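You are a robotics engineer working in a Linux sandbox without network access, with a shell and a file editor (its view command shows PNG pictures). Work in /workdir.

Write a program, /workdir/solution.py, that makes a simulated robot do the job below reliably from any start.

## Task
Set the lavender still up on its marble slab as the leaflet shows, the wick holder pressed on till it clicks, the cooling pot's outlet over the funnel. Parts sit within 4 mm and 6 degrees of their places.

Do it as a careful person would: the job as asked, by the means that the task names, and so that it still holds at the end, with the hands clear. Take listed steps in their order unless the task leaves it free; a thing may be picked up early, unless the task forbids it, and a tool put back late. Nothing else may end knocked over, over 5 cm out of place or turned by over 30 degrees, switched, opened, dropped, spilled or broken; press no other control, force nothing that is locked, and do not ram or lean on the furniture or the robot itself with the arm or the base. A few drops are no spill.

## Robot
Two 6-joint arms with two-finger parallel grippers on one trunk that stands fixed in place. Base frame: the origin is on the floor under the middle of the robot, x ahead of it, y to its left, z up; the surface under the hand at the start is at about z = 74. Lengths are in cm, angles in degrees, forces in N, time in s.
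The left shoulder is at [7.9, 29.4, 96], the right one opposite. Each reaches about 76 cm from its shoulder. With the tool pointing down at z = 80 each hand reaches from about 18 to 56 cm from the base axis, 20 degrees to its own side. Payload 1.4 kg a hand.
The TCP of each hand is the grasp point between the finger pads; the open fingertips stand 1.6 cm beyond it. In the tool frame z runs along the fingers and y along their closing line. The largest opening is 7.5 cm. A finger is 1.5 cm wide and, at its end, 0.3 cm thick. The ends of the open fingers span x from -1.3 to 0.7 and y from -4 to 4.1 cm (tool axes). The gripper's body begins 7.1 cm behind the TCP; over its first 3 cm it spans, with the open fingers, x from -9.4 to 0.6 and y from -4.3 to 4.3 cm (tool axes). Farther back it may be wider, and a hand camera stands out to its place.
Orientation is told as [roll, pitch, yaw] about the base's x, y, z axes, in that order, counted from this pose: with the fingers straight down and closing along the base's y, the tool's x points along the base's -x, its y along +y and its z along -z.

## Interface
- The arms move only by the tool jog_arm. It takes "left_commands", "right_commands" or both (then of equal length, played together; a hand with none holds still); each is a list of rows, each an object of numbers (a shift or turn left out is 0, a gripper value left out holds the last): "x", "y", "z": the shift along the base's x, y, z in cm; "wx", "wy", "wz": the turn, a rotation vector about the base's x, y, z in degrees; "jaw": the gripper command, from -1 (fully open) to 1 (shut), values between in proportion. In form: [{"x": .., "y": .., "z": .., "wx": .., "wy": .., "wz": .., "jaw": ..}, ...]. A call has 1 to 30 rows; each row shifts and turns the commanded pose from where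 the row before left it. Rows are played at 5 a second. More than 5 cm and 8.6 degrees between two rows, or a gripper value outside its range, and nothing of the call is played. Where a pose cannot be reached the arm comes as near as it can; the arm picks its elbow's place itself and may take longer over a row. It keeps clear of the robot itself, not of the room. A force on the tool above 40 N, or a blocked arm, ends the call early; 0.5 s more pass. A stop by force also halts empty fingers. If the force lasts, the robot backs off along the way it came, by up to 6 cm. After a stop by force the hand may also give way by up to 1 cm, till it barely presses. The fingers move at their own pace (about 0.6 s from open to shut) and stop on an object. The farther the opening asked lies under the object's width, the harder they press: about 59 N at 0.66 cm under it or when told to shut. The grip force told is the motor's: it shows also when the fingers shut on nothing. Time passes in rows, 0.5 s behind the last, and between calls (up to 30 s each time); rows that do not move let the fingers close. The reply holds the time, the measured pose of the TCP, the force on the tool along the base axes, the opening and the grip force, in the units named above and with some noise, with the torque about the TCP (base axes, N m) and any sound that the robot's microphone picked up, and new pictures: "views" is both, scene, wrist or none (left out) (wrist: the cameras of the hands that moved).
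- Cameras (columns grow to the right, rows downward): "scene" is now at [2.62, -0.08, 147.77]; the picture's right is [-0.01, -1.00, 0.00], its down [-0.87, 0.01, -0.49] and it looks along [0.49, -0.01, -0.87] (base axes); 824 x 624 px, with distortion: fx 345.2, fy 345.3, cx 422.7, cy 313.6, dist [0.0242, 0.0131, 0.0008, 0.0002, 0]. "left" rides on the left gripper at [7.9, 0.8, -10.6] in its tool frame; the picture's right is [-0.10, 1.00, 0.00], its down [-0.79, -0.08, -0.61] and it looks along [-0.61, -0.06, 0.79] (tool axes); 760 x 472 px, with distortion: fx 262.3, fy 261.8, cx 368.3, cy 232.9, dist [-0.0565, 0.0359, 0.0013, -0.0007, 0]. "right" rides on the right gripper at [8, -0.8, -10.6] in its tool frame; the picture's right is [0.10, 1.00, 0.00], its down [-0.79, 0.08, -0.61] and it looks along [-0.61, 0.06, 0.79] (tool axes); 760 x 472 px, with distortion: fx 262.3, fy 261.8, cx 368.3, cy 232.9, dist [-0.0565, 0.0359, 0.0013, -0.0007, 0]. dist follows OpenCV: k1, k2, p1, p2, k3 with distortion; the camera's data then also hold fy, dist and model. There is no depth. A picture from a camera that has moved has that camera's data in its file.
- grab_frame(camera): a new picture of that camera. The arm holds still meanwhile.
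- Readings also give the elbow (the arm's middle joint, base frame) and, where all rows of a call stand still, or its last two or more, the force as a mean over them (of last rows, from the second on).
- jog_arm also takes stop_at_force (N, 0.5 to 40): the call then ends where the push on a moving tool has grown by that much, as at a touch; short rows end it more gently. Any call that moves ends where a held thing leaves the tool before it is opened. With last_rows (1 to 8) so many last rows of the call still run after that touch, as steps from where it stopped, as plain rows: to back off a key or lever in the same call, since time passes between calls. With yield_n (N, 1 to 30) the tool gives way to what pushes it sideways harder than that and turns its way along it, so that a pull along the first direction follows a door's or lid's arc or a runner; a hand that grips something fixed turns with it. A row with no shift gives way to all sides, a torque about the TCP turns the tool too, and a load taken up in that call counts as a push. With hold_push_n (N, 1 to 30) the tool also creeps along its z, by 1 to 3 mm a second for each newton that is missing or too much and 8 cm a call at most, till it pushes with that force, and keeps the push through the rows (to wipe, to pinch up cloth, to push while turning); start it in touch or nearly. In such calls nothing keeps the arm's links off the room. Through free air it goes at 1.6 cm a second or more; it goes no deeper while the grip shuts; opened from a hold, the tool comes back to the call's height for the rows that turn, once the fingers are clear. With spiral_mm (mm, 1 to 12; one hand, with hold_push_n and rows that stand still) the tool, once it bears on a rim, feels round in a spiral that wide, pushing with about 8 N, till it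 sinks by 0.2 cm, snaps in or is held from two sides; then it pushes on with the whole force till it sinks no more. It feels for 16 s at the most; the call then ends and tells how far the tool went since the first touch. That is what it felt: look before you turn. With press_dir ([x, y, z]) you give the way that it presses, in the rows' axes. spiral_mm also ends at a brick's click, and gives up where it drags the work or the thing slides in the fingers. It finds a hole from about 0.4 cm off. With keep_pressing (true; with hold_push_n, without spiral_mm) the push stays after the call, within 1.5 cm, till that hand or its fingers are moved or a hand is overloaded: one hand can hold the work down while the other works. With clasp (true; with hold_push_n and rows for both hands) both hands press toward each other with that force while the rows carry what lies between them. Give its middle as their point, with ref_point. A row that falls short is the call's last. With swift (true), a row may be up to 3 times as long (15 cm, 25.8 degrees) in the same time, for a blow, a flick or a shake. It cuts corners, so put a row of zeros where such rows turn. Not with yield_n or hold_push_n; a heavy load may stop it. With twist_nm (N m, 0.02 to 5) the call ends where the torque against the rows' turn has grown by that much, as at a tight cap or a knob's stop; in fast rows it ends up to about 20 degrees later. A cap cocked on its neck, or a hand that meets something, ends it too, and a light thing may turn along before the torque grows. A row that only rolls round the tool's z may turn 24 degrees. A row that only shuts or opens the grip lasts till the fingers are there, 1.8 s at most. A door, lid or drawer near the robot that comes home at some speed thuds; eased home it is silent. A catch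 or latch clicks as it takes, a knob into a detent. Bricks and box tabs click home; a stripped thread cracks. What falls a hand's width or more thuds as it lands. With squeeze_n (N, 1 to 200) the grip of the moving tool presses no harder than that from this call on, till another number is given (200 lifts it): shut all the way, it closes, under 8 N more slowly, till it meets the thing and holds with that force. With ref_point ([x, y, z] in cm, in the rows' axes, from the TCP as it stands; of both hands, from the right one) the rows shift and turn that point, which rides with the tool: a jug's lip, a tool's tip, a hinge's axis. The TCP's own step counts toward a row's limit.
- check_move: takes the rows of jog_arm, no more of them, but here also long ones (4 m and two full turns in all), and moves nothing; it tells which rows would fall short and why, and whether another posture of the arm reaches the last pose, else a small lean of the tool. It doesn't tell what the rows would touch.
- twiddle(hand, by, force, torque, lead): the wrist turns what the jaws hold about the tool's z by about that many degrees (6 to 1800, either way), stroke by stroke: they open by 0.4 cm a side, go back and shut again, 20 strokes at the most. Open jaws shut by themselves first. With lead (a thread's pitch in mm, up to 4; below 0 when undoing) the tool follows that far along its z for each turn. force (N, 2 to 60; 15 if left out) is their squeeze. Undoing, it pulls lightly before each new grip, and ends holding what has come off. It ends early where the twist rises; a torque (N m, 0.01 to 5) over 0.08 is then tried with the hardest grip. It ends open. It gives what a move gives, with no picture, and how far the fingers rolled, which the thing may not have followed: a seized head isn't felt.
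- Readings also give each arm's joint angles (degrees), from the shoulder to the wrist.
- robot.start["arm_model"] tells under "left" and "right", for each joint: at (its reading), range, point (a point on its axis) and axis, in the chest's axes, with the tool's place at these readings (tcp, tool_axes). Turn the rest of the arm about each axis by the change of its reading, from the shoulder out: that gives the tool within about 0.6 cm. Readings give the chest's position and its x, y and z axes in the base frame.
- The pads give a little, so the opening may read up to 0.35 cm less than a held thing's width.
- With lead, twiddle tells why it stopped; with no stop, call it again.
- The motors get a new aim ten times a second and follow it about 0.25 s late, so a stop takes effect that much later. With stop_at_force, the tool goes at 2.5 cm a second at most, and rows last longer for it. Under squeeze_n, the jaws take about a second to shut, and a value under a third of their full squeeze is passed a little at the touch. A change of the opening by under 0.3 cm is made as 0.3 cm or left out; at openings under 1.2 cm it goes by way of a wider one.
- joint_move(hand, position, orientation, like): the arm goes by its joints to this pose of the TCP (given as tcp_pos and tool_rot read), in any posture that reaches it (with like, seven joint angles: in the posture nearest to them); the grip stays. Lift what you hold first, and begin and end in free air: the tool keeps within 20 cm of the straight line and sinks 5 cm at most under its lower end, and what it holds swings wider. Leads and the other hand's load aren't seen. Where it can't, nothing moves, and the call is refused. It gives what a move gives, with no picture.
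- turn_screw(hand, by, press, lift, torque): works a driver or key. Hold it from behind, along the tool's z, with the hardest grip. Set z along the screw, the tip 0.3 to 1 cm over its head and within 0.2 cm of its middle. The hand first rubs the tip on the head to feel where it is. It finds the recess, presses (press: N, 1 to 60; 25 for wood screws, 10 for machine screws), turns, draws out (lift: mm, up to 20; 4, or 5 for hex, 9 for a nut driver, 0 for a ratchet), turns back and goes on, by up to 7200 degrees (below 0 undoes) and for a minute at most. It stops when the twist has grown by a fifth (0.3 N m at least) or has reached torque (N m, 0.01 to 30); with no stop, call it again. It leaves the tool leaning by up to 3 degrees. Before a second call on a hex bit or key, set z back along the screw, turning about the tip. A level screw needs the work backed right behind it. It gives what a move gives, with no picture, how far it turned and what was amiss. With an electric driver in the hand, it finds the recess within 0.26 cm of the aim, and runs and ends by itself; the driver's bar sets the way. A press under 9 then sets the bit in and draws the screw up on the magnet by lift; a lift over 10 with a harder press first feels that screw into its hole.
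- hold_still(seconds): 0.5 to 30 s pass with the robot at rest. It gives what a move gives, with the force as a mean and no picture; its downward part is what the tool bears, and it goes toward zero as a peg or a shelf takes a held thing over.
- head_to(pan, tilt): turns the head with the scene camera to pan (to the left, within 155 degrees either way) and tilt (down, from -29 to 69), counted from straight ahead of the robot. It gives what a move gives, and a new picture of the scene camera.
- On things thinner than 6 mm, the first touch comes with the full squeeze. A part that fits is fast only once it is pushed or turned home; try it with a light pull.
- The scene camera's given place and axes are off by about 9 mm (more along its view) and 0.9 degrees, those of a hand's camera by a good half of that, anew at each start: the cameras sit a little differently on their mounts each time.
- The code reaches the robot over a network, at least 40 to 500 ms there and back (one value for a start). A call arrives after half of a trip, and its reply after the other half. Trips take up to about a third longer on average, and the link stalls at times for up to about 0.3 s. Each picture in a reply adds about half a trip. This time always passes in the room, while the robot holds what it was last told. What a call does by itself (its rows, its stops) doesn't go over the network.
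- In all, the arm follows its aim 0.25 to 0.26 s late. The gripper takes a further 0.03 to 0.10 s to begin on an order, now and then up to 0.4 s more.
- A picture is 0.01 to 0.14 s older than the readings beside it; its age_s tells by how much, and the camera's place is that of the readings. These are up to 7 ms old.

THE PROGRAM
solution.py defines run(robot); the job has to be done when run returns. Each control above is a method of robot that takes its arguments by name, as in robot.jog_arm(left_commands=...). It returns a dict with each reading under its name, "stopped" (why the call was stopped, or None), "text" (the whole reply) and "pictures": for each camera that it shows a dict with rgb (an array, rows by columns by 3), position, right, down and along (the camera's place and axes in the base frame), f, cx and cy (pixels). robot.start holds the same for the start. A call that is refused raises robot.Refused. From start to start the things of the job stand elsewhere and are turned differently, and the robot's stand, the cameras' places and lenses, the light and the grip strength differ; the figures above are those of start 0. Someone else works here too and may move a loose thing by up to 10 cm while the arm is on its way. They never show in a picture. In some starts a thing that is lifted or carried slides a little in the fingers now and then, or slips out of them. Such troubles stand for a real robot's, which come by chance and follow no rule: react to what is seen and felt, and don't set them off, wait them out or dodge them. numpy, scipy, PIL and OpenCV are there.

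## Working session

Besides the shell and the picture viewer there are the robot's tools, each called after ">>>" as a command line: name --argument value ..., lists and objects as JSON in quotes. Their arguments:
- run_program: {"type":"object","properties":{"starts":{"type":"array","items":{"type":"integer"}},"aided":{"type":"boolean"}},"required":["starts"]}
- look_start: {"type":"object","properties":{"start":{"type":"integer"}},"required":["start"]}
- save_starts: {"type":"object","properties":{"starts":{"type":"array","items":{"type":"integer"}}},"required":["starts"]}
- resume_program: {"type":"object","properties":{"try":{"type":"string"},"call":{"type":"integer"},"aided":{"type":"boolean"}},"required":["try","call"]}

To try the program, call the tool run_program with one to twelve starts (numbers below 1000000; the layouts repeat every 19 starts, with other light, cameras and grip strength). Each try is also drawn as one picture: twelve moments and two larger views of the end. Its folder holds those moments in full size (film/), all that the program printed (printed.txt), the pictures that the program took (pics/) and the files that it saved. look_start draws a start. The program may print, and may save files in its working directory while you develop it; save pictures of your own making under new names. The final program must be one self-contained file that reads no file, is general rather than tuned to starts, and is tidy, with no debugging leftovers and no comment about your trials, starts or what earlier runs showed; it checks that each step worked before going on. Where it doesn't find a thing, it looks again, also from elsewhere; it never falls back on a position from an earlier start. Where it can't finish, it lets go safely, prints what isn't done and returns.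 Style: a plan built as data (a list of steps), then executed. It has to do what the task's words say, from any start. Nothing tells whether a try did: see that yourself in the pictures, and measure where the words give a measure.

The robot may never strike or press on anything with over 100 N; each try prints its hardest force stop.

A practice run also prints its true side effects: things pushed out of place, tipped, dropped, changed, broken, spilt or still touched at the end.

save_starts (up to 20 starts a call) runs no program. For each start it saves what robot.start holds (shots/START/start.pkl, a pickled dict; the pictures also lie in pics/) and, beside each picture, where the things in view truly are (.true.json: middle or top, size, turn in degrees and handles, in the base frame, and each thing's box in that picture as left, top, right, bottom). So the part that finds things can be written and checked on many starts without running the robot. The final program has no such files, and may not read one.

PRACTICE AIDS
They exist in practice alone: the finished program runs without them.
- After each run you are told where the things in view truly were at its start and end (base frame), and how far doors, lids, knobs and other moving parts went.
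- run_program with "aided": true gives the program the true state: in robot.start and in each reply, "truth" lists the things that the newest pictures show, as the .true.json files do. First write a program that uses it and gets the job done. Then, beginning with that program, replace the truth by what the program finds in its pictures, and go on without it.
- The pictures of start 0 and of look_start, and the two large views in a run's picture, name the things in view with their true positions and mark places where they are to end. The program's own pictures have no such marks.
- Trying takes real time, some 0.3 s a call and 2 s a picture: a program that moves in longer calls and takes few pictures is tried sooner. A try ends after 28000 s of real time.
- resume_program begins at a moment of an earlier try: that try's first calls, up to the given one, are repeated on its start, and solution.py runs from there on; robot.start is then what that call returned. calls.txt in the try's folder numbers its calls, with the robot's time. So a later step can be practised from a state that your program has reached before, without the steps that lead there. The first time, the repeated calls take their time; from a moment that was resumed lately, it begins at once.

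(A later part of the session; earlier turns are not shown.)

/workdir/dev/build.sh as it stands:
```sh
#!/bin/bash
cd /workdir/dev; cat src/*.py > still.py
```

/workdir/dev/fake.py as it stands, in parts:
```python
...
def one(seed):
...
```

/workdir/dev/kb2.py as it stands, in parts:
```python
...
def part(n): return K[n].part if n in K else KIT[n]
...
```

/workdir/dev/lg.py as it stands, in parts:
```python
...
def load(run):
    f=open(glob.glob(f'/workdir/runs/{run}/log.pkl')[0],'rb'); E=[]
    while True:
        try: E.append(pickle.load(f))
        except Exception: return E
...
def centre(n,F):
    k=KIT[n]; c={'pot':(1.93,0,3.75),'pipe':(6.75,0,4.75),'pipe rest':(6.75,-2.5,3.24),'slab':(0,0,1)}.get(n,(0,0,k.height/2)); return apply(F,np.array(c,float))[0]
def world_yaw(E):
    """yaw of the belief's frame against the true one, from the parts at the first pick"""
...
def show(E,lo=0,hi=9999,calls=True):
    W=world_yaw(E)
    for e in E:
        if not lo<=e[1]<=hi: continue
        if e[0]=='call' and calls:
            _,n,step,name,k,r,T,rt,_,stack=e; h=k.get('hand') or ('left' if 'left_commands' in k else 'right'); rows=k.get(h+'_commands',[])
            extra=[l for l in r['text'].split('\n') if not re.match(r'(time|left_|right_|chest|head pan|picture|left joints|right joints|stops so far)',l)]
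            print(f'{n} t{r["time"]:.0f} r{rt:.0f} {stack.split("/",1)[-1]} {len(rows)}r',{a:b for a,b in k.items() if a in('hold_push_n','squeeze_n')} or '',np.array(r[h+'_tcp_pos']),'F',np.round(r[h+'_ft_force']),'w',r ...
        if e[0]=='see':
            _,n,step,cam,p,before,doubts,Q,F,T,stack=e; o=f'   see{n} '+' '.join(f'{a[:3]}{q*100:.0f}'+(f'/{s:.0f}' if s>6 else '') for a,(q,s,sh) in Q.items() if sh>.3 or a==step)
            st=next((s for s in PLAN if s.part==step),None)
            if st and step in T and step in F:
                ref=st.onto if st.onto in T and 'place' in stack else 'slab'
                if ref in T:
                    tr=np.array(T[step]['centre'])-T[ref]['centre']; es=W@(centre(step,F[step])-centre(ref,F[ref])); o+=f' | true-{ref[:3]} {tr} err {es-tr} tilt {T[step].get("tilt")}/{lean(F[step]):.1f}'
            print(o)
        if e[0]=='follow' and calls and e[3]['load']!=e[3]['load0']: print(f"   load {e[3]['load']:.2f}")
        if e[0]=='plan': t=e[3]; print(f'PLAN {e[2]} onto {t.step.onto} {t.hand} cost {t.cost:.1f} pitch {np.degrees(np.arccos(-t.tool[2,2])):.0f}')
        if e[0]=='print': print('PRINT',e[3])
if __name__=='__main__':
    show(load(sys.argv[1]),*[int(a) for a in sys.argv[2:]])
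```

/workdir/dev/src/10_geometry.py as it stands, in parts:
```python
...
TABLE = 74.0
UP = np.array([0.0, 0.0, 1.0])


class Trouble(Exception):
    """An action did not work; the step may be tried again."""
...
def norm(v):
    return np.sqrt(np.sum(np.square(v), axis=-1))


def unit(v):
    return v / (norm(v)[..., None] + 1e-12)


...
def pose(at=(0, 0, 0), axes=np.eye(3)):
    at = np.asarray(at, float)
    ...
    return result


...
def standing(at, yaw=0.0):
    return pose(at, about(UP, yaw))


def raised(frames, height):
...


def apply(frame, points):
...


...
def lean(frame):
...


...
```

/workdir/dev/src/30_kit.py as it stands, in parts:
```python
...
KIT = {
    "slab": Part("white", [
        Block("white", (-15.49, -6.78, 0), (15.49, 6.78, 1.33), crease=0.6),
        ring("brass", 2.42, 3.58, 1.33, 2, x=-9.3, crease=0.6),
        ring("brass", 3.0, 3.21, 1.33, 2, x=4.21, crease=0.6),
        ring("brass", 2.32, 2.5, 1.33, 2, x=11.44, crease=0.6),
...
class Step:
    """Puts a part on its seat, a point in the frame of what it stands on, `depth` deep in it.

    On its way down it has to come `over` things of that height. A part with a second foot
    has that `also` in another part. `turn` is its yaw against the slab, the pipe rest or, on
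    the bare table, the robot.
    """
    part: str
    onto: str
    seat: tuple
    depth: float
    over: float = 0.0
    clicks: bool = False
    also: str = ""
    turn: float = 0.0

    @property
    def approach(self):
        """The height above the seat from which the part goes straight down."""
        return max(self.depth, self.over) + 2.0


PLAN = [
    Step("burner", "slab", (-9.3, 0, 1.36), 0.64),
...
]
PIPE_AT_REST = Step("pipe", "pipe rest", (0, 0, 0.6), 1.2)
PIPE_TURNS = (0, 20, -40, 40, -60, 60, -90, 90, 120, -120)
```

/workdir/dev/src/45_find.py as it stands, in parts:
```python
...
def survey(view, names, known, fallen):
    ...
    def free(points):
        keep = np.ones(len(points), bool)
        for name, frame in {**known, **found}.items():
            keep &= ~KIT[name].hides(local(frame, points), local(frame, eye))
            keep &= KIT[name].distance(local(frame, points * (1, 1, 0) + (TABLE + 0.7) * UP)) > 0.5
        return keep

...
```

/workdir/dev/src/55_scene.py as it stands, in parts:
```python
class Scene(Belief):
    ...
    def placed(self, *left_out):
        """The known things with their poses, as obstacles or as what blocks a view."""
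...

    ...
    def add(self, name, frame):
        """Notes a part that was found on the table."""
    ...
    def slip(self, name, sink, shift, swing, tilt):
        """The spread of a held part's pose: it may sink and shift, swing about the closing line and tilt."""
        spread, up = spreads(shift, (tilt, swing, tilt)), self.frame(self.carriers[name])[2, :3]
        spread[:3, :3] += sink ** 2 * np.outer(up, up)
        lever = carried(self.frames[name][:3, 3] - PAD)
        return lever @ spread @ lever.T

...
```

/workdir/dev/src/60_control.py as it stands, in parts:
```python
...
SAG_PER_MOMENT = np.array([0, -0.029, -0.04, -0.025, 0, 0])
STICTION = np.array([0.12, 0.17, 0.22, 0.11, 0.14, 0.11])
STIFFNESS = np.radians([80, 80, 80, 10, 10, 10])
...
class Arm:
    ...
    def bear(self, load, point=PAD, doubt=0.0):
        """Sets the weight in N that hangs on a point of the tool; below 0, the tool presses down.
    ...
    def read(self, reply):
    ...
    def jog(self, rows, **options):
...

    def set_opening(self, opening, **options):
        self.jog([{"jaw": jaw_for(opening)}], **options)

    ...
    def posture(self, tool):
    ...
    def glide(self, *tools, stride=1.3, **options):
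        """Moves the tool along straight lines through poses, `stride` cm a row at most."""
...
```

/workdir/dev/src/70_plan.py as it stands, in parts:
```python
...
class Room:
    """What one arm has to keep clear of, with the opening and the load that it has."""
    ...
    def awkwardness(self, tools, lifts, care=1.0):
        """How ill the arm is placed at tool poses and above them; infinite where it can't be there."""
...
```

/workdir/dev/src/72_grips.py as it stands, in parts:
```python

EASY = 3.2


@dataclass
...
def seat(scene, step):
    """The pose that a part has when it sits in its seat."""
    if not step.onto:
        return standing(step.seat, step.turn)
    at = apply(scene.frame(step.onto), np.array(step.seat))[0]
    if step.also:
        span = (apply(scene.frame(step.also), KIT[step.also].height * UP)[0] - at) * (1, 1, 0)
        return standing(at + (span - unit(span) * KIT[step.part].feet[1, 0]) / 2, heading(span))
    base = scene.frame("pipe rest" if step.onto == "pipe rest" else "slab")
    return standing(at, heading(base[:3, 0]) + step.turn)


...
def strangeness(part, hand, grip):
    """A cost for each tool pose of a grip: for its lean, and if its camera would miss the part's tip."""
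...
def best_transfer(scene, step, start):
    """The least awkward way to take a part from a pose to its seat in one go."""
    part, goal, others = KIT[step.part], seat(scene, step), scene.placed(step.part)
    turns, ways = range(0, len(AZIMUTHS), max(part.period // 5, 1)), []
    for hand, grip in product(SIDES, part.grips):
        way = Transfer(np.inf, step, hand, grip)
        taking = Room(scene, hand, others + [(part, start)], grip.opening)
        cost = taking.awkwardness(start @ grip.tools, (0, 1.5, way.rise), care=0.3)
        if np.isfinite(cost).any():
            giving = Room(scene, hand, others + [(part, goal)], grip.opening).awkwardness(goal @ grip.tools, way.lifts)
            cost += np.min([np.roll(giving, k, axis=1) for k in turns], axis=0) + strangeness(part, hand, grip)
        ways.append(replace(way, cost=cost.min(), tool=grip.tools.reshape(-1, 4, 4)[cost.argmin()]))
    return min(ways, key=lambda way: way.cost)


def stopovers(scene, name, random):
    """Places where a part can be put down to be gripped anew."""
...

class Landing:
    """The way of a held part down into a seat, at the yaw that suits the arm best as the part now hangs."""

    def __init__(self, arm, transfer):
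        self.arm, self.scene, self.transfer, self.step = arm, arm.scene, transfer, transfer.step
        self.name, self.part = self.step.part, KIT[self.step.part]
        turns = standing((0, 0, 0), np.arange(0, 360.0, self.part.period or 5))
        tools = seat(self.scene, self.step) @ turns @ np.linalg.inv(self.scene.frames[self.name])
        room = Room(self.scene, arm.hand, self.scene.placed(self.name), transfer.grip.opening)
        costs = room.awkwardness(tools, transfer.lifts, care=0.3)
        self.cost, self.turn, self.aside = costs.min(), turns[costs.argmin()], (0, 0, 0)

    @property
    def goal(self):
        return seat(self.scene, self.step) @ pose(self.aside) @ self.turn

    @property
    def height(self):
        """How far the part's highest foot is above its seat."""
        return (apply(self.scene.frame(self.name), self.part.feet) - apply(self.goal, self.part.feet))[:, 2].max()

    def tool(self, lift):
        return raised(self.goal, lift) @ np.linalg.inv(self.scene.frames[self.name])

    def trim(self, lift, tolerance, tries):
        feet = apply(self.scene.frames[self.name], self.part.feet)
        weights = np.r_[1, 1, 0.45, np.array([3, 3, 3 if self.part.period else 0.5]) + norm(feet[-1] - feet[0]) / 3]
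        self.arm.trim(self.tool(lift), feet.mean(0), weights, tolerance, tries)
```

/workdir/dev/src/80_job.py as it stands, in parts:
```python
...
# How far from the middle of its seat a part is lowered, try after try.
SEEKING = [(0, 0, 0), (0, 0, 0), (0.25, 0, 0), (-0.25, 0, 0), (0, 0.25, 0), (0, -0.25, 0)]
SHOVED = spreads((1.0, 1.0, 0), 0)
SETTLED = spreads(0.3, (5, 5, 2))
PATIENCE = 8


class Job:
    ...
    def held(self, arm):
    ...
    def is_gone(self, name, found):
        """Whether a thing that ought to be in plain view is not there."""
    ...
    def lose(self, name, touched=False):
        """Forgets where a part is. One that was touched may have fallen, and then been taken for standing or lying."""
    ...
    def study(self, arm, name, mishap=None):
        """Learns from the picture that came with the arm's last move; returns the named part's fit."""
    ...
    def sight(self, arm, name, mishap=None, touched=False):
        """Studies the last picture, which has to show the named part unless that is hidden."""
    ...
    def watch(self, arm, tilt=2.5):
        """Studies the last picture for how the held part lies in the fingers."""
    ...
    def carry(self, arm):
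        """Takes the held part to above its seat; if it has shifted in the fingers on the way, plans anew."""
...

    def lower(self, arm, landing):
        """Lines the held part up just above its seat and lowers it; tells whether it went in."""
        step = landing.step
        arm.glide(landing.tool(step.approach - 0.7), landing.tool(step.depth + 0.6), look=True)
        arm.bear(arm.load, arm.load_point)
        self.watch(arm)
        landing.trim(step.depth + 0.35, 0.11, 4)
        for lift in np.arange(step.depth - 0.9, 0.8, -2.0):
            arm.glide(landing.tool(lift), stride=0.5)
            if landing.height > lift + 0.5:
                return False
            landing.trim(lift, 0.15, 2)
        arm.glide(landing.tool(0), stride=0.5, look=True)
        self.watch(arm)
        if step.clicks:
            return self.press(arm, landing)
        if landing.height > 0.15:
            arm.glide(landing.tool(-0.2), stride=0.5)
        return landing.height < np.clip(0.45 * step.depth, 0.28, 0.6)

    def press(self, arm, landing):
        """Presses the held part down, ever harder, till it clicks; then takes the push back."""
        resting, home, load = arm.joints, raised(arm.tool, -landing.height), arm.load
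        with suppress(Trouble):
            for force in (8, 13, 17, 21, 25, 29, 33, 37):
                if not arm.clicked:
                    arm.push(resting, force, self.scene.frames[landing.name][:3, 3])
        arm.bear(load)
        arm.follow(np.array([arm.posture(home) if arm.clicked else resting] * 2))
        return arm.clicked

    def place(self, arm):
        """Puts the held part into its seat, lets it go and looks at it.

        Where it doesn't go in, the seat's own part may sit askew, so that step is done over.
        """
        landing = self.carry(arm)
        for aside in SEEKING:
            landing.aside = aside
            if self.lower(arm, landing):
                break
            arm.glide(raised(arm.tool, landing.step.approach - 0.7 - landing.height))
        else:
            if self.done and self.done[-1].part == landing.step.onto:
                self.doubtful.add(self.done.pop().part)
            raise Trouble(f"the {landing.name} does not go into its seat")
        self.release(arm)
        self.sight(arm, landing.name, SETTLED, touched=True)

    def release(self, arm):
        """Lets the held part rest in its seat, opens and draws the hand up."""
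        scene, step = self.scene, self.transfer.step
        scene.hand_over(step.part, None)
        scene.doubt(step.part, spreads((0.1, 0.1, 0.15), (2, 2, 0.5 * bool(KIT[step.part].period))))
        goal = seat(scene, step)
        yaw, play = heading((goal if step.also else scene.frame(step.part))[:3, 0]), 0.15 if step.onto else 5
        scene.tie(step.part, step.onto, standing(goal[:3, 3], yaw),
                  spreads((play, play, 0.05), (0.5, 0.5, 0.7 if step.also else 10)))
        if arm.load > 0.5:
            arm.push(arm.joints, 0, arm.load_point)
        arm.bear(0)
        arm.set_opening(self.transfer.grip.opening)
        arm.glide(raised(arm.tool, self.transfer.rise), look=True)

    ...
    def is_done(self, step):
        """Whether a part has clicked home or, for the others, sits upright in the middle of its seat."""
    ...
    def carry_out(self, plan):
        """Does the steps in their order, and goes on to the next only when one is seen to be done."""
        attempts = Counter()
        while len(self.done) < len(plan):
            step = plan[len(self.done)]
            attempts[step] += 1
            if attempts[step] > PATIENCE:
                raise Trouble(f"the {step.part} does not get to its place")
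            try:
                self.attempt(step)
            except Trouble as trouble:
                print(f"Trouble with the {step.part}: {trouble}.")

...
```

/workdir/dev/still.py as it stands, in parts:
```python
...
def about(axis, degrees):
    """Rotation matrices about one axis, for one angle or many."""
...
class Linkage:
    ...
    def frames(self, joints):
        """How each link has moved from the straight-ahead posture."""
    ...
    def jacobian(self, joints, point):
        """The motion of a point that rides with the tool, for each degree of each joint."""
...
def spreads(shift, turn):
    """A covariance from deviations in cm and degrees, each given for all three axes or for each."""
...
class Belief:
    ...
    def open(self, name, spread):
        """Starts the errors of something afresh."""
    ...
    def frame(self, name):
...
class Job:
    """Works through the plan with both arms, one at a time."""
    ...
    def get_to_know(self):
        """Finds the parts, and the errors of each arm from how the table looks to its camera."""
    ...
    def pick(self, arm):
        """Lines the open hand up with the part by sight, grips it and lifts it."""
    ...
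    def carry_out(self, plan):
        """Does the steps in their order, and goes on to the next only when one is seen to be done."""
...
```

```bash
cd /workdir/dev; export OMP_NUM_THREADS=1 OPENBLAS_NUM_THREADS=1; cp -r src src_v3; python - <<'E'
def sub(f,a,b):
    s=open('src/'+f).read(); assert s.count(a)==1,(f,a,s.count(a)); open('src/'+f,'w').write(s.replace(a,b))
sub('60_control.py','STICTION = np.array([0.12, 0.17, 0.22, 0.11, 0.14, 0.11])','STICTION = np.array([0.12, 0.04, 0.16, 0.07, 0.09, 0.06])')
sub('30_kit.py','''    On its way down it has to come `over` things of that height. A part with a second foot
    has that `also` in another part. `turn` is its yaw against the slab, the pipe rest or, on
    the bare table, the robot.
''','''    On its way down it has to come `over` things of that height. A part with a second foot
    has that `also` in another part. `turn` is its yaw against the slab, the pipe rest or, on
    the bare table, the robot. The play in a wide seat is used to keep the stack `plumb` over
    that point of the slab. What a `delicate` part goes into is easily tipped.
''')
sub('30_kit.py','''    turn: float = 0.0

''','''    turn: float = 0.0
    plumb: tuple = ()
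    delicate: bool = False

''')
s=open('src/30_kit.py').read(); a=s.index('PLAN = ['); b=s.index('PIPE_AT_REST')
s=s[:a]+'''FIRE_RING, COOLER_RING, FLASK_RING = (-9.3, 0, 1.36), (4.21, 0, 1.36), (11.44, 0, 1.36)
PLAN = [
    Step("burner", "slab", FIRE_RING, 0.64),
    Step("wick holder", "burner", (0, 0, 2.4), 0.8, clicks=True),
    Step("trivet", "slab", FIRE_RING, 0.64, over=4.3),
    Step("boiler", "trivet", (0, 0, 5.06), 0.74, plumb=FIRE_RING),
    Step("column", "boiler", (0, 0, 6.17), 1.2, plumb=FIRE_RING),
    Step("sieve", "column", (0, 0, 1.48), 4.25),
    Step("dome", "column", (0, 0, 4.72), 1.0, over=2.8, plumb=FIRE_RING),
    Step("flask", "slab", FLASK_RING, 0.64),
    Step("funnel", "flask", (0, 0, 3.82), 1.18, delicate=True),
    Step("pedestal", "slab", COOLER_RING, 0.64),
    Step("pot", "pedestal", (0, 0, 6.41), 0.6, plumb=COOLER_RING),
    Step("coil", "pot", (0, 0, 0.92), 6.6, plumb=COOLER_RING),
    Step("pipe", "dome", (0, 0, 0.7), 1.2, also="coil"),
    Step("thermometer", "pipe", (0, 0, 8.33), 1.15),
]
'''+s[b:]
open('src/30_kit.py','w').write(s)
sub('72_grips.py','''            cost += np.min([np.roll(giving, k, axis=1) for k in turns], axis=0) + strangeness(part, hand, grip)
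''','''            cost += np.min([np.roll(giving, k, axis=1) for k in turns], axis=0) + strangeness(part, hand, grip)
            cost += step.delicate * ((180 - lean(grip.tools)) / 25) ** 2
''')
s=open('src/72_grips.py').read(); a=s.index('class Landing')
s=s[:a]+'''class Landing:
    """The way of a held part down into a seat, at the yaw that suits the arm best as the part now hangs."""

    def __init__(self, arm, transfer):
        self.arm, self.scene, self.transfer, self.step = arm, arm.scene, transfer, transfer.step
        self.name, self.part = self.step.part, KIT[self.step.part]
        turns = standing((0, 0, 0), np.arange(0, 360.0, self.part.period or 5))
        tools = seat(self.scene, self.step) @ turns @ np.linalg.inv(self.scene.frames[self.name])
        room = Room(self.scene, arm.hand, self.scene.placed(self.name), transfer.grip.opening)
        costs = room.awkwardness(tools, transfer.lifts, care=0.3)
        self.cost, self.turn, self.aside = costs.min(), turns[costs.argmin()], np.zeros(3)

    @property
    def goal(self):
        goal = seat(self.scene, self.step) @ self.turn
        if self.step.plumb:
            off = (apply(self.scene.frame("slab"), np.array(self.step.plumb))[0] - goal[:3, 3]) * LEVEL
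            goal = pose(unit(off) * min(norm(off), 0.1)) @ goal
        return pose(self.aside) @ goal

    @property
    def height(self):
        """How far the part's highest foot is above its seat."""
        return (apply(self.scene.frame(self.name), self.part.feet) - apply(self.goal, self.part.feet))[:, 2].max()

    @property
    def foot(self):
        """The middle of the part's feet in the tool frame."""
        return apply(self.scene.frames[self.name], self.part.feet).mean(0)

    def tool(self, lift):
        return raised(self.goal, lift) @ np.linalg.inv(self.scene.frames[self.name])

    def trim(self, tool, upright, tolerance, tries):
        weights = np.r_[1, 1, upright, np.array([3, 3, 3 if self.part.period else 0.5]) + np.ptp(self.part.feet[:, 0]) / 3]
        self.arm.trim(tool, self.foot, weights, tolerance, tries)

    def poise(self, aside):
        """Holds the part just over the rim, so that the shoulder alone, the steadiest joint, takes it in.

        It aims a little short, because the soft wrist lets a part that meets something slide outward.
        """
        arm = self.arm
        slopes = arm.linkage.jacobian(arm.joints, apply(arm.tool, self.foot)[0])[:3]
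        yielding = slopes @ (slopes[2] / STIFFNESS)
        self.aside = aside - 0.07 * unit(yielding) * LEVEL
        entering = arm.posture(self.tool(self.step.depth - 0.15))
        entering[1] += SINKING / slopes[2, 1]
        self.trim(self.scene.tool(arm.hand, entering), 0.45, 0.11, 4)

    def sink(self):
        """Lowers the part in short steps, each of which corrects the one before, till it is home or stuck."""
        stuck = 0
        for _ in range(14):
            height = self.height
            if height < 0.18 or stuck == 2:
                break
            if 1.5 < height < self.step.depth - 0.5:
                self.arm.glide(self.tool(max(height - 2.2, 0.5)), stride=0.5)
            else:
                stride = SINKING + 0.3 * stuck * (not self.step.delicate)
                self.trim(self.tool(max(height - stride, -0.05)), 1, 0, 1)
            stuck = stuck + 1 if self.height > height - 0.12 else 0
'''
s=s.replace('EASY = 3.2\n','EASY = 3.2\nSINKING = 0.48\n').replace('* (1, 1, 0)','* LEVEL')
open('src/72_grips.py','w').write(s)
sub('10_geometry.py','UP = np.array([0.0, 0.0, 1.0])\n','UP = np.array([0.0, 0.0, 1.0])\nLEVEL = np.array([1.0, 1.0, 0.0])\n')
sub('45_find.py','points * (1, 1, 0)','points * LEVEL')
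sub('60_control.py','''    def set_opening(''','''    def look(self):
        self.jog([{"z": 0.0}], views="wrist")

    def set_opening(''')
s=open('src/80_job.py').read(); a=s.index('    def lower('); b=s.index('    def press(')
s=s[:a]+'''    def lower(self, arm, landing, aside):
        """Lines the held part up just above its seat and lowers it; tells whether it went in."""
        step = landing.step
        arm.glide(landing.tool(step.approach - 0.7), landing.tool(step.depth + 0.6), look=True)
        arm.bear(arm.load, arm.load_point)
        self.watch(arm)
        landing.poise(aside)
        landing.sink()
        arm.look()
        self.watch(arm)
        return self.press(arm, landing) if step.clicks else landing.height < np.clip(0.45 * step.depth, 0.3, 0.6)

'''+s[b:]
a=s.index('    def place('); b=s.index('    def release(')
s=s[:a]+'''    def place(self, arm):
        """Puts the held part into its seat, lets it go and looks at it.

        Where it doesn't go in, what it is to stand on may sit askew; then that step is done over.
        """
        landing = self.carry(arm)
        onto = landing.step.onto
        below = next((step for step in self.done if step.part == onto), None)
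        for aside in SEEKING:
            if self.lower(arm, landing, aside):
                self.release(arm)
                return self.sight(arm, landing.name, SETTLED, touched=True)
            arm.glide(raised(arm.tool, landing.step.approach - 0.7 - landing.height), look=True)
            found = self.study(arm, onto, UPSET) if below else None
            if found and self.is_gone(onto, found):
                self.lose(onto, touched=True)
            if below and not self.is_done(below):
                break
        if below:
            self.done.remove(below)
            self.doubtful.add(onto)
        raise Trouble(f"the {landing.name} does not go into its seat")

'''+s[b:]
s=s.replace('SETTLED = spreads(0.3, (5, 5, 2))\n','SETTLED = spreads(0.3, (5, 5, 2))\nUPSET = spreads((0.7, 0.7, 0.25), (5, 5, 0))\n')
s=s.replace('SEEKING = [(0, 0, 0), (0, 0, 0), (0.25, 0, 0), (-0.25, 0, 0), (0, 0.25, 0), (0, -0.25, 0)]','SEEKING = 0.22 * np.array([(0, 0, 0), (0, 0, 0), (-1, 0, 0), (1, 0, 0), (0, 1, 0), (0, -1, 0)])')
s=s.replace('''            step = plan[len(self.done)]
''','''            step = next(step for step in plan if step not in self.done)
''')
open('src/80_job.py','w').write(s)
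sub('55_scene.py','''        spread[:3, :3] += sink ** 2 * np.outer(up, up)
''','''        spread[:3, :3] += sink ** 2 * np.outer(up, up)
        spread[3:, 3:] += (name == "pipe") * np.radians(swing) ** 2 * np.outer(up, up)
''')
sub('55_scene.py','''it may sink and shift, swing about the closing line and tilt."""''','''it may sink and shift, swing about the closing line and tilt.

        The pipe may also swing about the socket by which it is held.
        """''')
E
./build.sh; python fake.py 3 10 2>&1 | cut -c1-600
```

```text
3 bul35 wil15 trl15 bol25 col25 sil35 dol35 flr47 fu*r47 ful35 per35 por42 cor47 pir50 thr42 [The still is set up.] | sim 541 calls 290 pics 117 cpu 180 low (np.float64(0.13), 0, 'wick holder') ['burner:[-0.27  0.02 -0.13]', 'trivet:[-0.16  0.14 -0.21]', 'sieve:[-0.13  0.14 -0.36]', 'flask:[-0.14 -0.07 -0.41]', 'funnel:None', 'pipe:[-0.16 -0.17  0.13]']
10 bul25 wil42 trl25 bol35 col47 sir42 dol42 flr15 fur0 per15 po*r25 por0 cor35 pir47 thr60(17) [The still is set up.] | sim 500 calls 271 pics 117 cpu 105 low (np.float64(-0.03), 39, 'pipe') ['burner:[-0.3   0.14 -0.41]', 'trivet:[-0.24  0.2  -0.28]', 'column:[-0.11  0.12 -0.38]', 'flask:[-0.34 -0.05 -0.15]', 'pedestal:[-0.25 -0.09 -0.33]', 'pot:None', 'pot:[-0.23 -0.17 -0.34]', 'pipe:[-0.03 -0.3  -0.07]']
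```

```bash
cd /workdir/dev; export OMP_NUM_THREADS=1 OPENBLAS_NUM_THREADS=1; python - <<'E'
def sub(f,a,b):
    s=open('src/'+f).read(); assert s.count(a)==1,(f,a,s.count(a)); open('src/'+f,'w').write(s.replace(a,b))
sub('72_grips.py','''        self.aside = aside - 0.07 * unit(yielding) * LEVEL
        entering = arm.posture(self.tool(self.step.depth - 0.15))
        entering[1] += SINKING / slopes[2, 1]
''','''        self.aside = aside - 0.06 * unit(yielding) * LEVEL
        entering = arm.posture(self.tool(self.step.depth - 0.2))
        entering[1] += 0.5 / slopes[2, 1]
''')
sub('72_grips.py','''        """Lowers the part in short steps, each of which corrects the one before, till it is home or stuck."""
        stuck = 0
        for _ in range(14):
            height = self.height
            if height < 0.18 or stuck == 2:
                break
            if 1.5 < height < self.step.depth - 0.5:
                self.arm.glide(self.tool(max(height - 2.2, 0.5)), stride=0.5)
            else:
                stride = SINKING + 0.3 * stuck * (not self.step.delicate)
                self.trim(self.tool(max(height - stride, -0.05)), 1, 0, 1)
''','''        """Lowers the part, past the rim in short steps that can't force it, till it is home or stuck."""
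        stuck = 0
        for _ in range(12):
            height = self.height
            if height < 0.2 or stuck == 2:
                break
            if height < max(self.step.depth - 0.55, 0.62):
                self.arm.glide(self.tool(max(height - 2.2, 0)), stride=0.5)
            else:
                stride = 0.5 if self.step.delicate else 0.5 + 0.3 * stuck
                self.trim(self.tool(height - stride), 1, 0, 1)
''')
sub('72_grips.py','SINKING = 0.48\n','')
E
./build.sh; cat > exp3.py <<'E'
import logger, still as S, numpy as np
from dataclasses import replace
def job_run(robot):
    job=S.Job(robot); job.get_to_know(); plan=S.PLAN[7:9]; job.carry_out(plan); step=plan[1]; st=S.strangeness; sc=job.scene
    for k,pitch in enumerate((25,50,35,'stop',42,15,54,25,'stop')):
        try:
            if pitch=='stop':
                S.strangeness=st
                stops=[s for s,_ in zip(S.stopovers(sc,'funnel',job.random),range(6))]
                job.transfer=min((S.best_transfer(sc,s,sc.frame('funnel')) for s in stops),key=lambda t:t.cost)
            else:
                S.strangeness=lambda part,hand,grip:abs(180-S.lean(grip.tools)-pitch)*.5+3*grip.meagre+(hand==('left','right')[k%2])*2
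                job.transfer=S.best_transfer(sc,replace(step,delicate=False),sc.frame('funnel')); job.transfer.step=step
            S.print('cycle',pitch,job.transfer.hand,round(180-float(S.lean(job.transfer.tool))))
            job.done.remove(step); arm=job.arms[job.transfer.hand]; job.pick(arm)
            if pitch!='stop': arm.glide(S.pose((-2,0,2))@arm.tool)
            job.place(arm); job.transfer=None
        except S.Trouble as t: S.print('trouble',t)
        S.strangeness=st
        job.carry_out(plan)
def run(robot):
    S.run=job_run; logger.run(robot)
E
cat ../solution.py; cat > ../solution.py <<'E'
import sys; sys.path.insert(0,'/workdir/dev')
from exp3 import run
E
python - <<'E'
import sys; sys.argv=['x']
import fake, exp3, still as S
S.run=exp3.job_run
print(fake.one(5)[:1500])
E
```

```text
import sys; sys.path.insert(0,'/workdir/dev')
from logger import run
5 flr42 fur25 [cycle 25 right 25] [cycle 50 left 50] [cycle 35 right 35] [cycle stop right 25] fur25 [cycle 42 right 42] [cycle 15 right 15] [cycle 54 right 54] [cycle 25 right 25] [cycle stop right 25] fur25 | sim 435 calls 248 pics 102 cpu 102 low (np.float64(0.61), 39, 'funnel') ['flask:[ 0.09 -0.2  -0.06]', 'funnel:[-0.36 -0.24 -0.48]', 'funnel:None', 'funnel:[-0.31 -0.03 -0.28]', 'funnel:[-0.02  0.29  0.04]', 'funnel:None']
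```

>>> run_program --starts '[5,2,1,3]' --aided true

```text
start 5: the program ran to its end; ended at 963 s after 484 calls; force stops 0; side effects: hs funnel is still touched; picture: runs/020_start5/film.png
truly, at the start (base frame, cm): marble slab middle [48.9, -14.4, 75.0], turned 69.0 degrees; spirit burner middle [27.2, 2.1, 75.6], turned -141.0 degrees; iron trivet middle [29.6, -22.3, 76.9], turned -100.0 degrees; copper boiler middle [50.6, 10.0, 77.7], turned -168.0 degrees; copper column middle [35.0, 34.0, 76.8], turned -120.0 degrees; lavender sieve middle [29.6, 12.7, 77.0], turned -4.0 degrees; onion dome middle [67.3, 25.5, 77.3], turned -70.0 degrees; scent flask middle [56.8, -64.6, 76.5], turned 40.0 degrees; little funnel middle [33.0, -31.5, 75.4], turned -66.0 degrees; walnut pedestal middle [31.1, -46.8, 77.5], turned -163.0 degrees; cooling pot middle [41.7, -48.5, 77.7], turned -99.0 degrees; cooling coil middle [76.6, -46.0, 79.2], turned 150.0 degrees; swan neck pipe middle [58.5, -48.0, 79.4], turned -90.0 degrees; still thermometer middle [32.9, -58.5, 75.1], turned 150.0 degrees; wick holder middle [30.1, 21.5, 74.9], turned -138.0 degrees; pipe holder middle [56.0, -48.0, 77.2], turned -90.0 degrees
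truly, at the end (base frame, cm): marble slab middle [48.9, -14.4, 75.0], turned 69.0 degrees; spirit burner middle [27.2, 2.1, 75.6], turned -141.0 degrees; iron trivet middle [29.6, -22.3, 76.9], turned -100.0 degrees; copper boiler middle [50.6, 10.0, 77.7], turned -168.0 degrees; copper column middle [35.0, 34.0, 76.8], turned -120.0 degrees; lavender sieve middle [29.6, 12.7, 77.0], turned -4.0 degrees; onion dome middle [67.3, 25.5, 77.3], turned -70.0 degrees; scent flask middle [38.2, 1.7, 76.1], turned -10.0 degrees; little funnel middle [38.8, 4.6, 75.9], turned -11.0 degrees; walnut pedestal middle [31.1, -46.8, 77.5], turned -163.0 degrees; cooling pot middle [41.7, -48.5, 77.7], turned -99.0 degrees; cooling coil middle [76.6, -46.0, 79.2], turned 150.0 degrees; swan neck pipe middle [58.5, -48.0, 79.4], turned -90.0 degrees; still thermometer middle [32.9, -58.5, 75.1], turned 150.0 degrees; wick holder middle [30.1, 21.5, 74.9], turned -138.0 degrees; leaflet middle [76.3, -6.4, 87.3], turned -84.0 degrees
[50] Trouble with the funnel: the funnel is not where it should be.
[100] Trouble with the funnel: the funnel does not go into its seat.
[157] Trouble with the flask: the funnel does not go into its seat.
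[165] Trouble with the flask: the funnel is not where it should be.
[228] Trouble with the funnel: the funnel does not go into its seat.
[277] Trouble with the funnel: the funnel does not go into its seat.
[320] cycle 25 right 25
[337] trouble the funnel does not go into its seat
[397] Trouble with the flask: the funnel does not go into its seat.
[436] Trouble with the flask: the funnel is not where it should be.
[443] Trouble with the flask: the flask stands elsewhere than it seemed.
[450] Trouble with the flask: the fingers did not close on the flask as they should.
[460] Trouble with the flask: the fingers did not close on the flask as they should.
[470] Trouble with the flask: the fingers did not close on the flask as they should.
[477] Trouble with the flask: the flask stands elsewhere than it seemed.
[484] Trouble with the flask: the fingers did not close on the flask as they should.
Traceback (most recent call last):
  File "/workdir/dev/logger.py", line 32, in run
    try: S.run(Spy())
         ~~~~~^^^^^^^
  File "/workdir/dev/exp3.py", line 20, in job_run
    job.carry_out(plan)
    ~~~~~~~~~~~~~^^^^^^
  File "/workdir/dev/still.py", line 2041, in carry_out
    raise Trouble(f"the {step.part} does not get to its place")
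still.Trouble: the flask does not get to its place

calls 484 sim 963.1 real 3937

start 2: the program ran to its end; ended at 1817 s after 864 calls; force stops 0; side effects: hs funnel is still touched; picture: runs/020_start2/film.png
truly, at the start (base frame, cm): marble slab middle [47.8, 9.4, 75.0], turned -90.0 degrees; spirit burner middle [61.4, 30.6, 75.6], turned -160.0 degrees; iron trivet middle [33.6, 18.0, 76.9], turned -35.0 degrees; copper boiler middle [49.5, 38.5, 77.7], turned -85.0 degrees; copper column middle [36.3, 32.3, 76.8], turned -143.0 degrees; lavender sieve middle [46.3, 59.2, 77.0], turned -136.0 degrees; onion dome middle [60.9, 53.7, 77.3], turned -89.0 degrees; scent flask middle [50.0, -12.5, 76.5], turned 1.0 degrees; little funnel middle [73.3, -14.8, 75.4], turned -150.0 degrees; walnut pedestal middle [44.2, -43.0, 77.5], turned -159.0 degrees; cooling pot middle [42.6, -24.2, 77.7], turned 37.0 degrees; cooling coil middle [55.5, -38.8, 79.2], turned -177.0 degrees; swan neck pipe middle [63.2, -20.1, 79.4], turned -93.0 degrees; still thermometer middle [40.9, -12.0, 75.1], turned 159.0 degrees; wick holder middle [34.0, 48.7, 74.9], turned 105.0 degrees; pipe holder middle [60.7, -19.9, 77.2], turned -93.0 degrees
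truly, at the end (base frame, cm): marble slab middle [47.8, 9.4, 75.0], turned -90.0 degrees; spirit burner middle [58.5, 38.1, 75.6], turned -155.0 degrees; iron trivet middle [33.6, 18.0, 76.9], turned -35.0 degrees; copper boiler middle [49.5, 38.5, 77.7], turned -85.0 degrees; copper column middle [36.3, 32.3, 76.8], turned -143.0 degrees; lavender sieve middle [46.3, 59.2, 77.0], turned -136.0 degrees; onion dome middle [60.9, 53.7, 77.3], turned -89.0 degrees; scent flask middle [32.1, 2.0, 76.5], turned -142.0 degrees; little funnel middle [49.2, -11.4, 83.4], turned 74.0 degrees; walnut pedestal middle [44.2, -43.0, 77.5], turned -159.0 degrees; cooling pot middle [42.6, -24.2, 77.7], turned 37.0 degrees; cooling coil middle [55.5, -38.8, 79.2], turned -177.0 degrees; swan neck pipe middle [63.2, -20.1, 79.4], turned -93.0 degrees; still thermometer middle [40.8, -12.0, 75.1], turned 159.0 degrees; wick holder middle [34.0, 48.7, 74.9], turned 105.0 degrees; pipe holder middle [60.7, -19.9, 77.2], turned -93.0 degrees
[87] Trouble with the funnel: the funnel does not go into its seat.
[146] Trouble with the flask: the funnel does not go into its seat.
[154] Trouble with the flask: the funnel is not where it should be.
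[180] Trouble with the funnel: the funnel is not where it should be.
[218] Trouble with the funnel: the funnel does not go into its seat.
[261] cycle 25 right 25
[298] cycle 50 left 50
[321] cycle 35 right 35
[342] cycle stop right 25
[403] trouble the funnel does not go into its seat
[465] Trouble with the funnel: the funnel does not go into its seat.
[523] Trouble with the funnel: the funnel does not go into its seat.
[579] Trouble with the funnel: the funnel does not go into its seat.
[635] Trouble with the funnel: the funnel does not go into its seat.
[691] Trouble with the funnel: the funnel does not go into its seat.
[747] Trouble with the funnel: the funnel does not go into its seat.
[803] Trouble with the funnel: the funnel does not go into its seat.
[860] Trouble with the funnel: the funnel does not go into its seat.
Traceback (most recent call last):
  File "/workdir/dev/logger.py", line 32, in run
    try: S.run(Spy())
         ~~~~~^^^^^^^
  File "/workdir/dev/exp3.py", line 20, in job_run
    job.carry_out(plan)
    ~~~~~~~~~~~~~^^^^^^
  File "/workdir/dev/still.py", line 2041, in carry_out
    raise Trouble(f"the {step.part} does not get to its place")
still.Trouble: the funnel does not get to its place

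calls 860 sim 1816.3 real 7065

start 1: the program ran to its end; ended at 492 s after 232 calls; force stops 0; side effects: hs funnel is still touched; picture: runs/020_start1/film.png
truly, at the start (base frame, cm): marble slab middle [43.8, -0.4, 75.0], turned -162.0 degrees; spirit burner middle [53.5, 33.5, 75.6], turned 15.0 degrees; iron trivet middle [33.1, 21.4, 76.9], turned 118.0 degrees; copper boiler middle [47.2, 22.1, 77.7], turned -84.0 degrees; copper column middle [45.0, 47.6, 76.8], turned 82.0 degrees; lavender sieve middle [44.0, 37.1, 77.0], turned -63.0 degrees; onion dome middle [66.6, 27.6, 77.3], turned 28.0 degrees; scent flask middle [44.5, -19.9, 76.5], turned -41.0 degrees; little funnel middle [55.4, -15.8, 75.4], turned -117.0 degrees; walnut pedestal middle [44.9, -35.1, 77.5], turned 31.0 degrees; cooling pot middle [32.3, -41.9, 77.7], turned 27.0 degrees; cooling coil middle [33.3, -20.9, 79.2], turned -58.0 degrees; swan neck pipe middle [60.8, -40.4, 79.4], turned -103.0 degrees; still thermometer middle [58.6, -22.8, 75.1], turned -125.0 degrees; wick holder middle [27.7, 39.4, 74.9], turned 93.0 degrees; pipe holder middle [58.3, -39.8, 77.2], turned -103.0 degrees
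truly, at the end (base frame, cm): marble slab middle [43.8, -0.4, 75.0], turned -162.0 degrees; spirit burner middle [53.5, 33.5, 75.6], turned 15.0 degrees; iron trivet middle [33.1, 21.4, 76.9], turned 118.0 degrees; copper boiler middle [47.2, 22.1, 77.7], turned -84.0 degrees; copper column middle [45.0, 47.6, 76.8], turned 82.0 degrees; lavender sieve middle [44.0, 37.1, 77.0], turned -63.0 degrees; onion dome middle [66.6, 27.6, 77.3], turned 28.0 degrees; scent flask middle [57.9, 27.9, 83.8], turned -3.0 degrees; little funnel middle [57.8, 28.2, 87.4], turned 55.0 degrees; walnut pedestal middle [44.9, -35.1, 77.5], turned 31.0 degrees; cooling pot middle [32.3, -41.9, 77.7], turned 27.0 degrees; cooling coil middle [28.5, -15.7, 79.2], turned -60.0 degrees; swan neck pipe middle [60.8, -40.4, 79.4], turned -103.0 degrees; still thermometer middle [58.6, -22.8, 75.1], turned -125.0 degrees; wick holder middle [27.7, 39.4, 74.9], turned 93.0 degrees; leaflet middle [77.8, -2.7, 87.3], turned -101.0 degrees
[55] cycle 25 right 25
[71] trouble the funnel does not go into its seat
[113] cycle 50 left 50
[163] trouble the funnel does not go into its seat
[225] Trouble with the flask: the funnel does not go into its seat.
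[226] Trouble with the flask: the funnel hangs so that it can't be put in its place.
[227] Trouble with the flask: the funnel hangs so that it can't be put in its place.
[228] Trouble with the flask: the funnel hangs so that it can't be put in its place.
[229] Trouble with the flask: the funnel hangs so that it can't be put in its place.
[230] Trouble with the flask: the funnel hangs so that it can't be put in its place.
[231] Trouble with the flask: the funnel hangs so that it can't be put in its place.
[232] Trouble with the flask: the funnel hangs so that it can't be put in its place.
Traceback (most recent call last):
  File "/workdir/dev/logger.py", line 32, in run
    try: S.run(Spy())
         ~~~~~^^^^^^^
  File "/workdir/dev/exp3.py", line 20, in job_run
    job.carry_out(plan)
    ~~~~~~~~~~~~~^^^^^^
  File "/workdir/dev/still.py", line 2041, in carry_out
    raise Trouble(f"the {step.part} does not get to its place")
still.Trouble: the flask does not get to its place

calls 232 sim 491.4 real 2089

start 3: the program ran to its end; ended at 638 s after 216 calls; force stops 0; side effects: none; picture: runs/020_start3/film.png
truly, at the start (base frame, cm): marble slab middle [47.2, 3.2, 75.0], turned 5.0 degrees; spirit burner middle [62.1, 17.9, 75.6], turned 169.0 degrees; iron trivet middle [37.4, 17.8, 76.9], turned 90.0 degrees; copper boiler middle [51.7, 19.3, 77.7], turned -109.0 degrees; copper column middle [35.8, 30.6, 76.8], turned 55.0 degrees; lavender sieve middle [46.2, 47.9, 77.0], turned -63.0 degrees; onion dome middle [63.0, 31.7, 77.3], turned -84.0 degrees; scent flask middle [54.6, -17.0, 76.5], turned -62.0 degrees; little funnel middle [48.7, -52.3, 75.4], turned -66.0 degrees; walnut pedestal middle [37.8, -25.3, 77.5],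 turned -84.0 degrees; cooling pot middle [49.2, -32.7, 77.7], turned -94.0 degrees; cooling coil middle [38.7, -40.5, 79.2], turned -3.0 degrees; swan neck pipe middle [66.7, -40.7, 79.4], turned -104.0 degrees; still thermometer middle [60.4, -24.2, 75.1], turned -75.0 degrees; wick holder middle [47.7, 33.7, 74.9], turned -63.0 degrees
truly, at the end (base frame, cm): marble slab middle [47.2, 3.2, 75.0], turned 5.0 degrees; spirit burner middle [62.1, 17.9, 75.6], turned 169.0 degrees; iron trivet middle [37.4, 17.8, 76.9], turned 90.0 degrees; copper boiler middle [51.7, 19.3, 77.7], turned -109.0 degrees; copper column middle [35.8, 30.6, 76.8], turned 55.0 degrees; lavender sieve middle [46.2, 47.9, 77.0], turned -63.0 degrees; onion dome middle [63.0, 31.7, 77.3], turned -84.0 degrees; scent flask middle [49.5, -0.2, 78.3], turned -42.0 degrees; little funnel middle [38.7, -10.0, 75.4], turned 19.0 degrees; walnut pedestal middle [37.8, -25.3, 77.5], turned -84.0 degrees; cooling pot middle [49.2, -32.7, 77.7], turned -94.0 degrees; cooling coil middle [38.7, -40.5, 79.2], turned -3.0 degrees; swan neck pipe middle [66.7, -40.7, 79.4], turned -104.0 degrees; still thermometer middle [60.4, -24.2, 75.1], turned -75.0 degrees; wick holder middle [47.7, 33.7, 74.9], turned -63.0 degrees; pipe holder middle [64.2, -40.1, 77.2], turned -104.0 degrees
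[76] Trouble with the funnel: the funnel does not go into its seat.
[88] Trouble with the flask: the flask is not where it should be.
[111] Trouble with the flask: the flask is nowhere to be seen.
[132] Trouble with the flask: the flask is nowhere to be seen.
[153] Trouble with the flask: the flask is nowhere to be seen.
[174] Trouble with the flask: the flask is nowhere to be seen.
[195] Trouble with the flask: the flask is nowhere to be seen.
[216] Trouble with the flask: the flask is nowhere to be seen.
Traceback (most recent call last):
  File "/workdir/dev/logger.py", line 32, in run
    try: S.run(Spy())
         ~~~~~^^^^^^^
  File "/workdir/dev/exp3.py", line 4, in job_run
    job=S.Job(robot); job.get_to_know(); plan=S.PLAN[7:9]; job.carry_out(plan); step=plan[1]; st=S.strangeness; sc=job.scene
                                                           ~~~~~~~~~~~~~^^^^^^
  File "/workdir/dev/still.py", line 2041, in carry_out
    raise Trouble(f"the {step.part} does not get to its place")
still.Trouble: the flask does not get to its place

calls 216 sim 637.9 real 1980
```

```bash
cd /workdir/dev; export OMP_NUM_THREADS=1 OPENBLAS_NUM_THREADS=1; cat > t31.py <<'E'
from lg import *
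np.set_printoptions(precision=2,suppress=True,linewidth=220)
def trace(run,lo,hi):
    E=load(run); W=world_yaw(E); W=np.eye(3); R=np.eye(3); calls={e[1]:e for e in E if e[0]=='call'}
    for e in E:
        if not lo<=e[1]<=hi: continue
        if e[0]=='plan': t=e[3]; print(f'PLAN {e[2]} onto {t.step.onto} {t.hand} cost {t.cost:.1f} pitch {np.degrees(np.arccos(-t.tool[2,2])):.0f}')
        if e[0]=='print': print('PRINT',e[3])
        if e[0]=='follow' and 'place' in e[3]['stack']:
            d=e[3]; L=LINKAGES[d['h']]; R=about(UP,L.side*d['q'][0]); tip=lambda q:apply(L.tool(q),PAD+(0,0,1.5))[0]
            print(f"{e[1]} {d['stack'].split('place/')[-1].replace('lower/','')[:14]:14} joints {''.join(str(j) for j in range(6) if abs(d['goal']-d['q0'])[j]>.04):6} want",R@(tip(d['goal'])-tip(d['q0'])),'got',R@(tip(d['q'])-tip(d['q0'])),'res',(d['q']-d['goal'])[1:4],'w',calls[e[1]][5][d['h']+'_gripper_width'])
        if e[0]=='see' and 'place' in e[10]:
            _,n,step,cam,p,before,doubts,Q,F,T,stack=e; a=step; b=next(s.onto for s in PLAN if s.part==a)
            if a in T and b in T and a in F and b in F:
                tr=np.array(T[a]['centre'])-T[b]['centre']; es=centre(a,F[a])-centre(b,F[b]); print(f'    see q {Q.get(a,(0,))[0]:.2f} {Q.get(b,(0,))[0]:.2f} true',R@tr,'est',R@es,f"tilt {T[a].get('tilt')}/{lean(F[a]):.1f} base {T[b].get('tilt')}/{lean(F[b]):.1f}")
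if __name__=='__main__': trace(sys.argv[1],int(sys.argv[2]),int(sys.argv[3]))
E
python t31.py 020_start3 36 76
```

```text
36 sink/trim/trim joints 1235   want [-0.36  0.03 -0.89] got [-0.24  0.03 -1.15] res [ 0.57 -0.51 -0.05] w 1.85
37 sink/glide     joints 02345  want [-0.05  0.05 -0.25] got [ 0.03  0.12 -0.01] res [-0.08 -0.36  0.38] w 1.85
38 sink/glide     joints 01235  want [-0.08 -0.05 -0.23] got [-0.04 -0.16 -0.24] res [ 0.01  0.11 -0.29] w 1.85
    see q 0.33 0.40 true [10.05 -5.26  2.9 ] est [10.16 -5.2   2.9 ] tilt 1/0.4 base 0/0.0
41 release/glide  joints 123    want [-0.   -0.    4.48] got [ 0.06 -0.06  4.66] res [-0.31  0.44 -0.55] w 3.95
    see q 0.36 0.51 true [10.05 -5.26  2.9 ] est [10.17 -5.28  2.87] tilt 0/0.1 base 0/0.0
PLAN funnel onto  right cost 0.9 pitch 25
49 carry/go/trave joints 012345 want [14.99 43.71 -2.65] got [14.81 43.81 -2.96] res [ 0.3   0.32 -0.34] w 3.38
    see q 0.32 0.00 true [-22.08  -1.99  -0.5 ] est [-22.07  -1.91  -0.49] tilt 1/0.5 base 0/0.1
50 glide          joints 01235  want [ 0.32 -0.06 -1.03] got [ 0.19 -0.23 -1.07] res [ 0.1  -0.2   0.54] w 3.38
    see q 0.35 0.00 true [-21.85  -2.12  -1.6 ] est [-21.89  -2.03  -1.58] tilt 1/0.5 base 0/0.1
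51 poise/trim/tri joints 1235   want [ 0.26 -0.04 -0.31] got [ 0.17  0.03 -0.42] res [ 0.19 -0.11  0.23] w 3.38
52 poise/trim/tri joints 15     want [ 0.23 -0.06  0.4 ] got [ 0.43 -0.04  0.71] res [-0.47  0.11 -0.25] w 3.38
53 poise/trim/tri joints 1      want [-0.28 -0.   -0.55] got [-0.25 -0.03 -0.45] res [-0.1  -0.12  0.22] w 3.38
54 sink/trim/trim joints 15     want [-0.29  0.02 -0.54] got [-0.34 -0.01 -0.63] res [ 0.09  0.08 -0.1 ] w 3.38
    see q 0.37 0.00 true [-21.9  -2.2  -2.4] est [-21.91  -2.13  -2.37] tilt 1/0.6 base 0/0.1
57 release/glide  joints 123    want [ 0.02 -0.    4.46] got [-0.02 -0.    4.62] res [-0.23 -0.06  0.33] w 5.59
    see q 0.54 0.00 true [-21.81  -2.27  -2.5 ] est [-21.92  -2.22  -2.43] tilt 0/0.0 base 0/0.1
PLAN funnel onto flask left cost 3.5 pitch 35
66 carry/go/trave joints 012345 want [10.46 20.6   4.63] got [10.43 20.8   4.83] res [-0.65  0.96 -0.76] w 3.46
    see q 0.36 0.51 true [ 0.23 -0.22  7.  ] est [ 0.25 -0.24  7.1 ] tilt 1/1.1 base 0/0.2
67 glide          joints 012345 want [-0.22  0.24 -2.57] got [-0.47  0.23 -2.9 ] res [0.05 0.39 0.09] w 3.46
    see q 0.38 0.52 true [-0.22 -0.    4.2 ] est [-0.3  -0.04  4.29] tilt 0/0.8 base 0/0.2
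68 poise/trim/tri joints 1235   want [0.42 0.03 0.4 ] got [0.34 0.03 0.4 ] res [-0.07  0.03  0.2 ] w 3.46
69 poise/trim/tri joints 123    want [ 0.19  0.   -0.25] got [ 0.56 -0.07 -0.14] res [ 0.43 -0.74 -0.23] w 3.46
70 poise/trim/tri joints 1235   want [-0.58  0.04  0.12] got [-0.94  0.01 -0.01] res [-0.37  0.68  0.22] w 3.46
71 poise/trim/tri joints 1235   want [ 0.56  0.03 -0.09] got [ 0.48  0.04 -0.12] res [-0.01 -0.04  0.24] w 3.46
72 sink/trim/trim joints 123    want [-0.23  0.   -0.69] got [-0.18  0.01 -0.76] res [ 0.09  0.03 -0.21] w 3.46
73 sink/trim/trim joints 123    want [-0.05 -0.   -0.63] got [ 0.47 -0.02  0.08] res [-0.32 -0.35 -0.61] w 3.44
74 sink/trim/trim joints 123    want [-0.62 -0.   -0.73] got [-0.04 -0.02 -0.02] res [-0.38 -0.12 -1.08] w 3.44
    see q 0.35 0.20 true [0.22 0.   3.6 ] est [0.49 0.04 3.78] tilt 2/1.4 base 3/0.2
76 glide          joints 123    want [-0.01 -0.    1.47] got [-0.26  0.03  1.31] res [-0.02  0.06  0.55] w 3.42
    see q 0.34 0.31 true [ 0.13 -0.04  3.6 ] est [-0.88  0.05  4.49] tilt 2/0.7 base 2/3.6
PRINT Trouble with the funnel: the funnel does not go into its seat.
```

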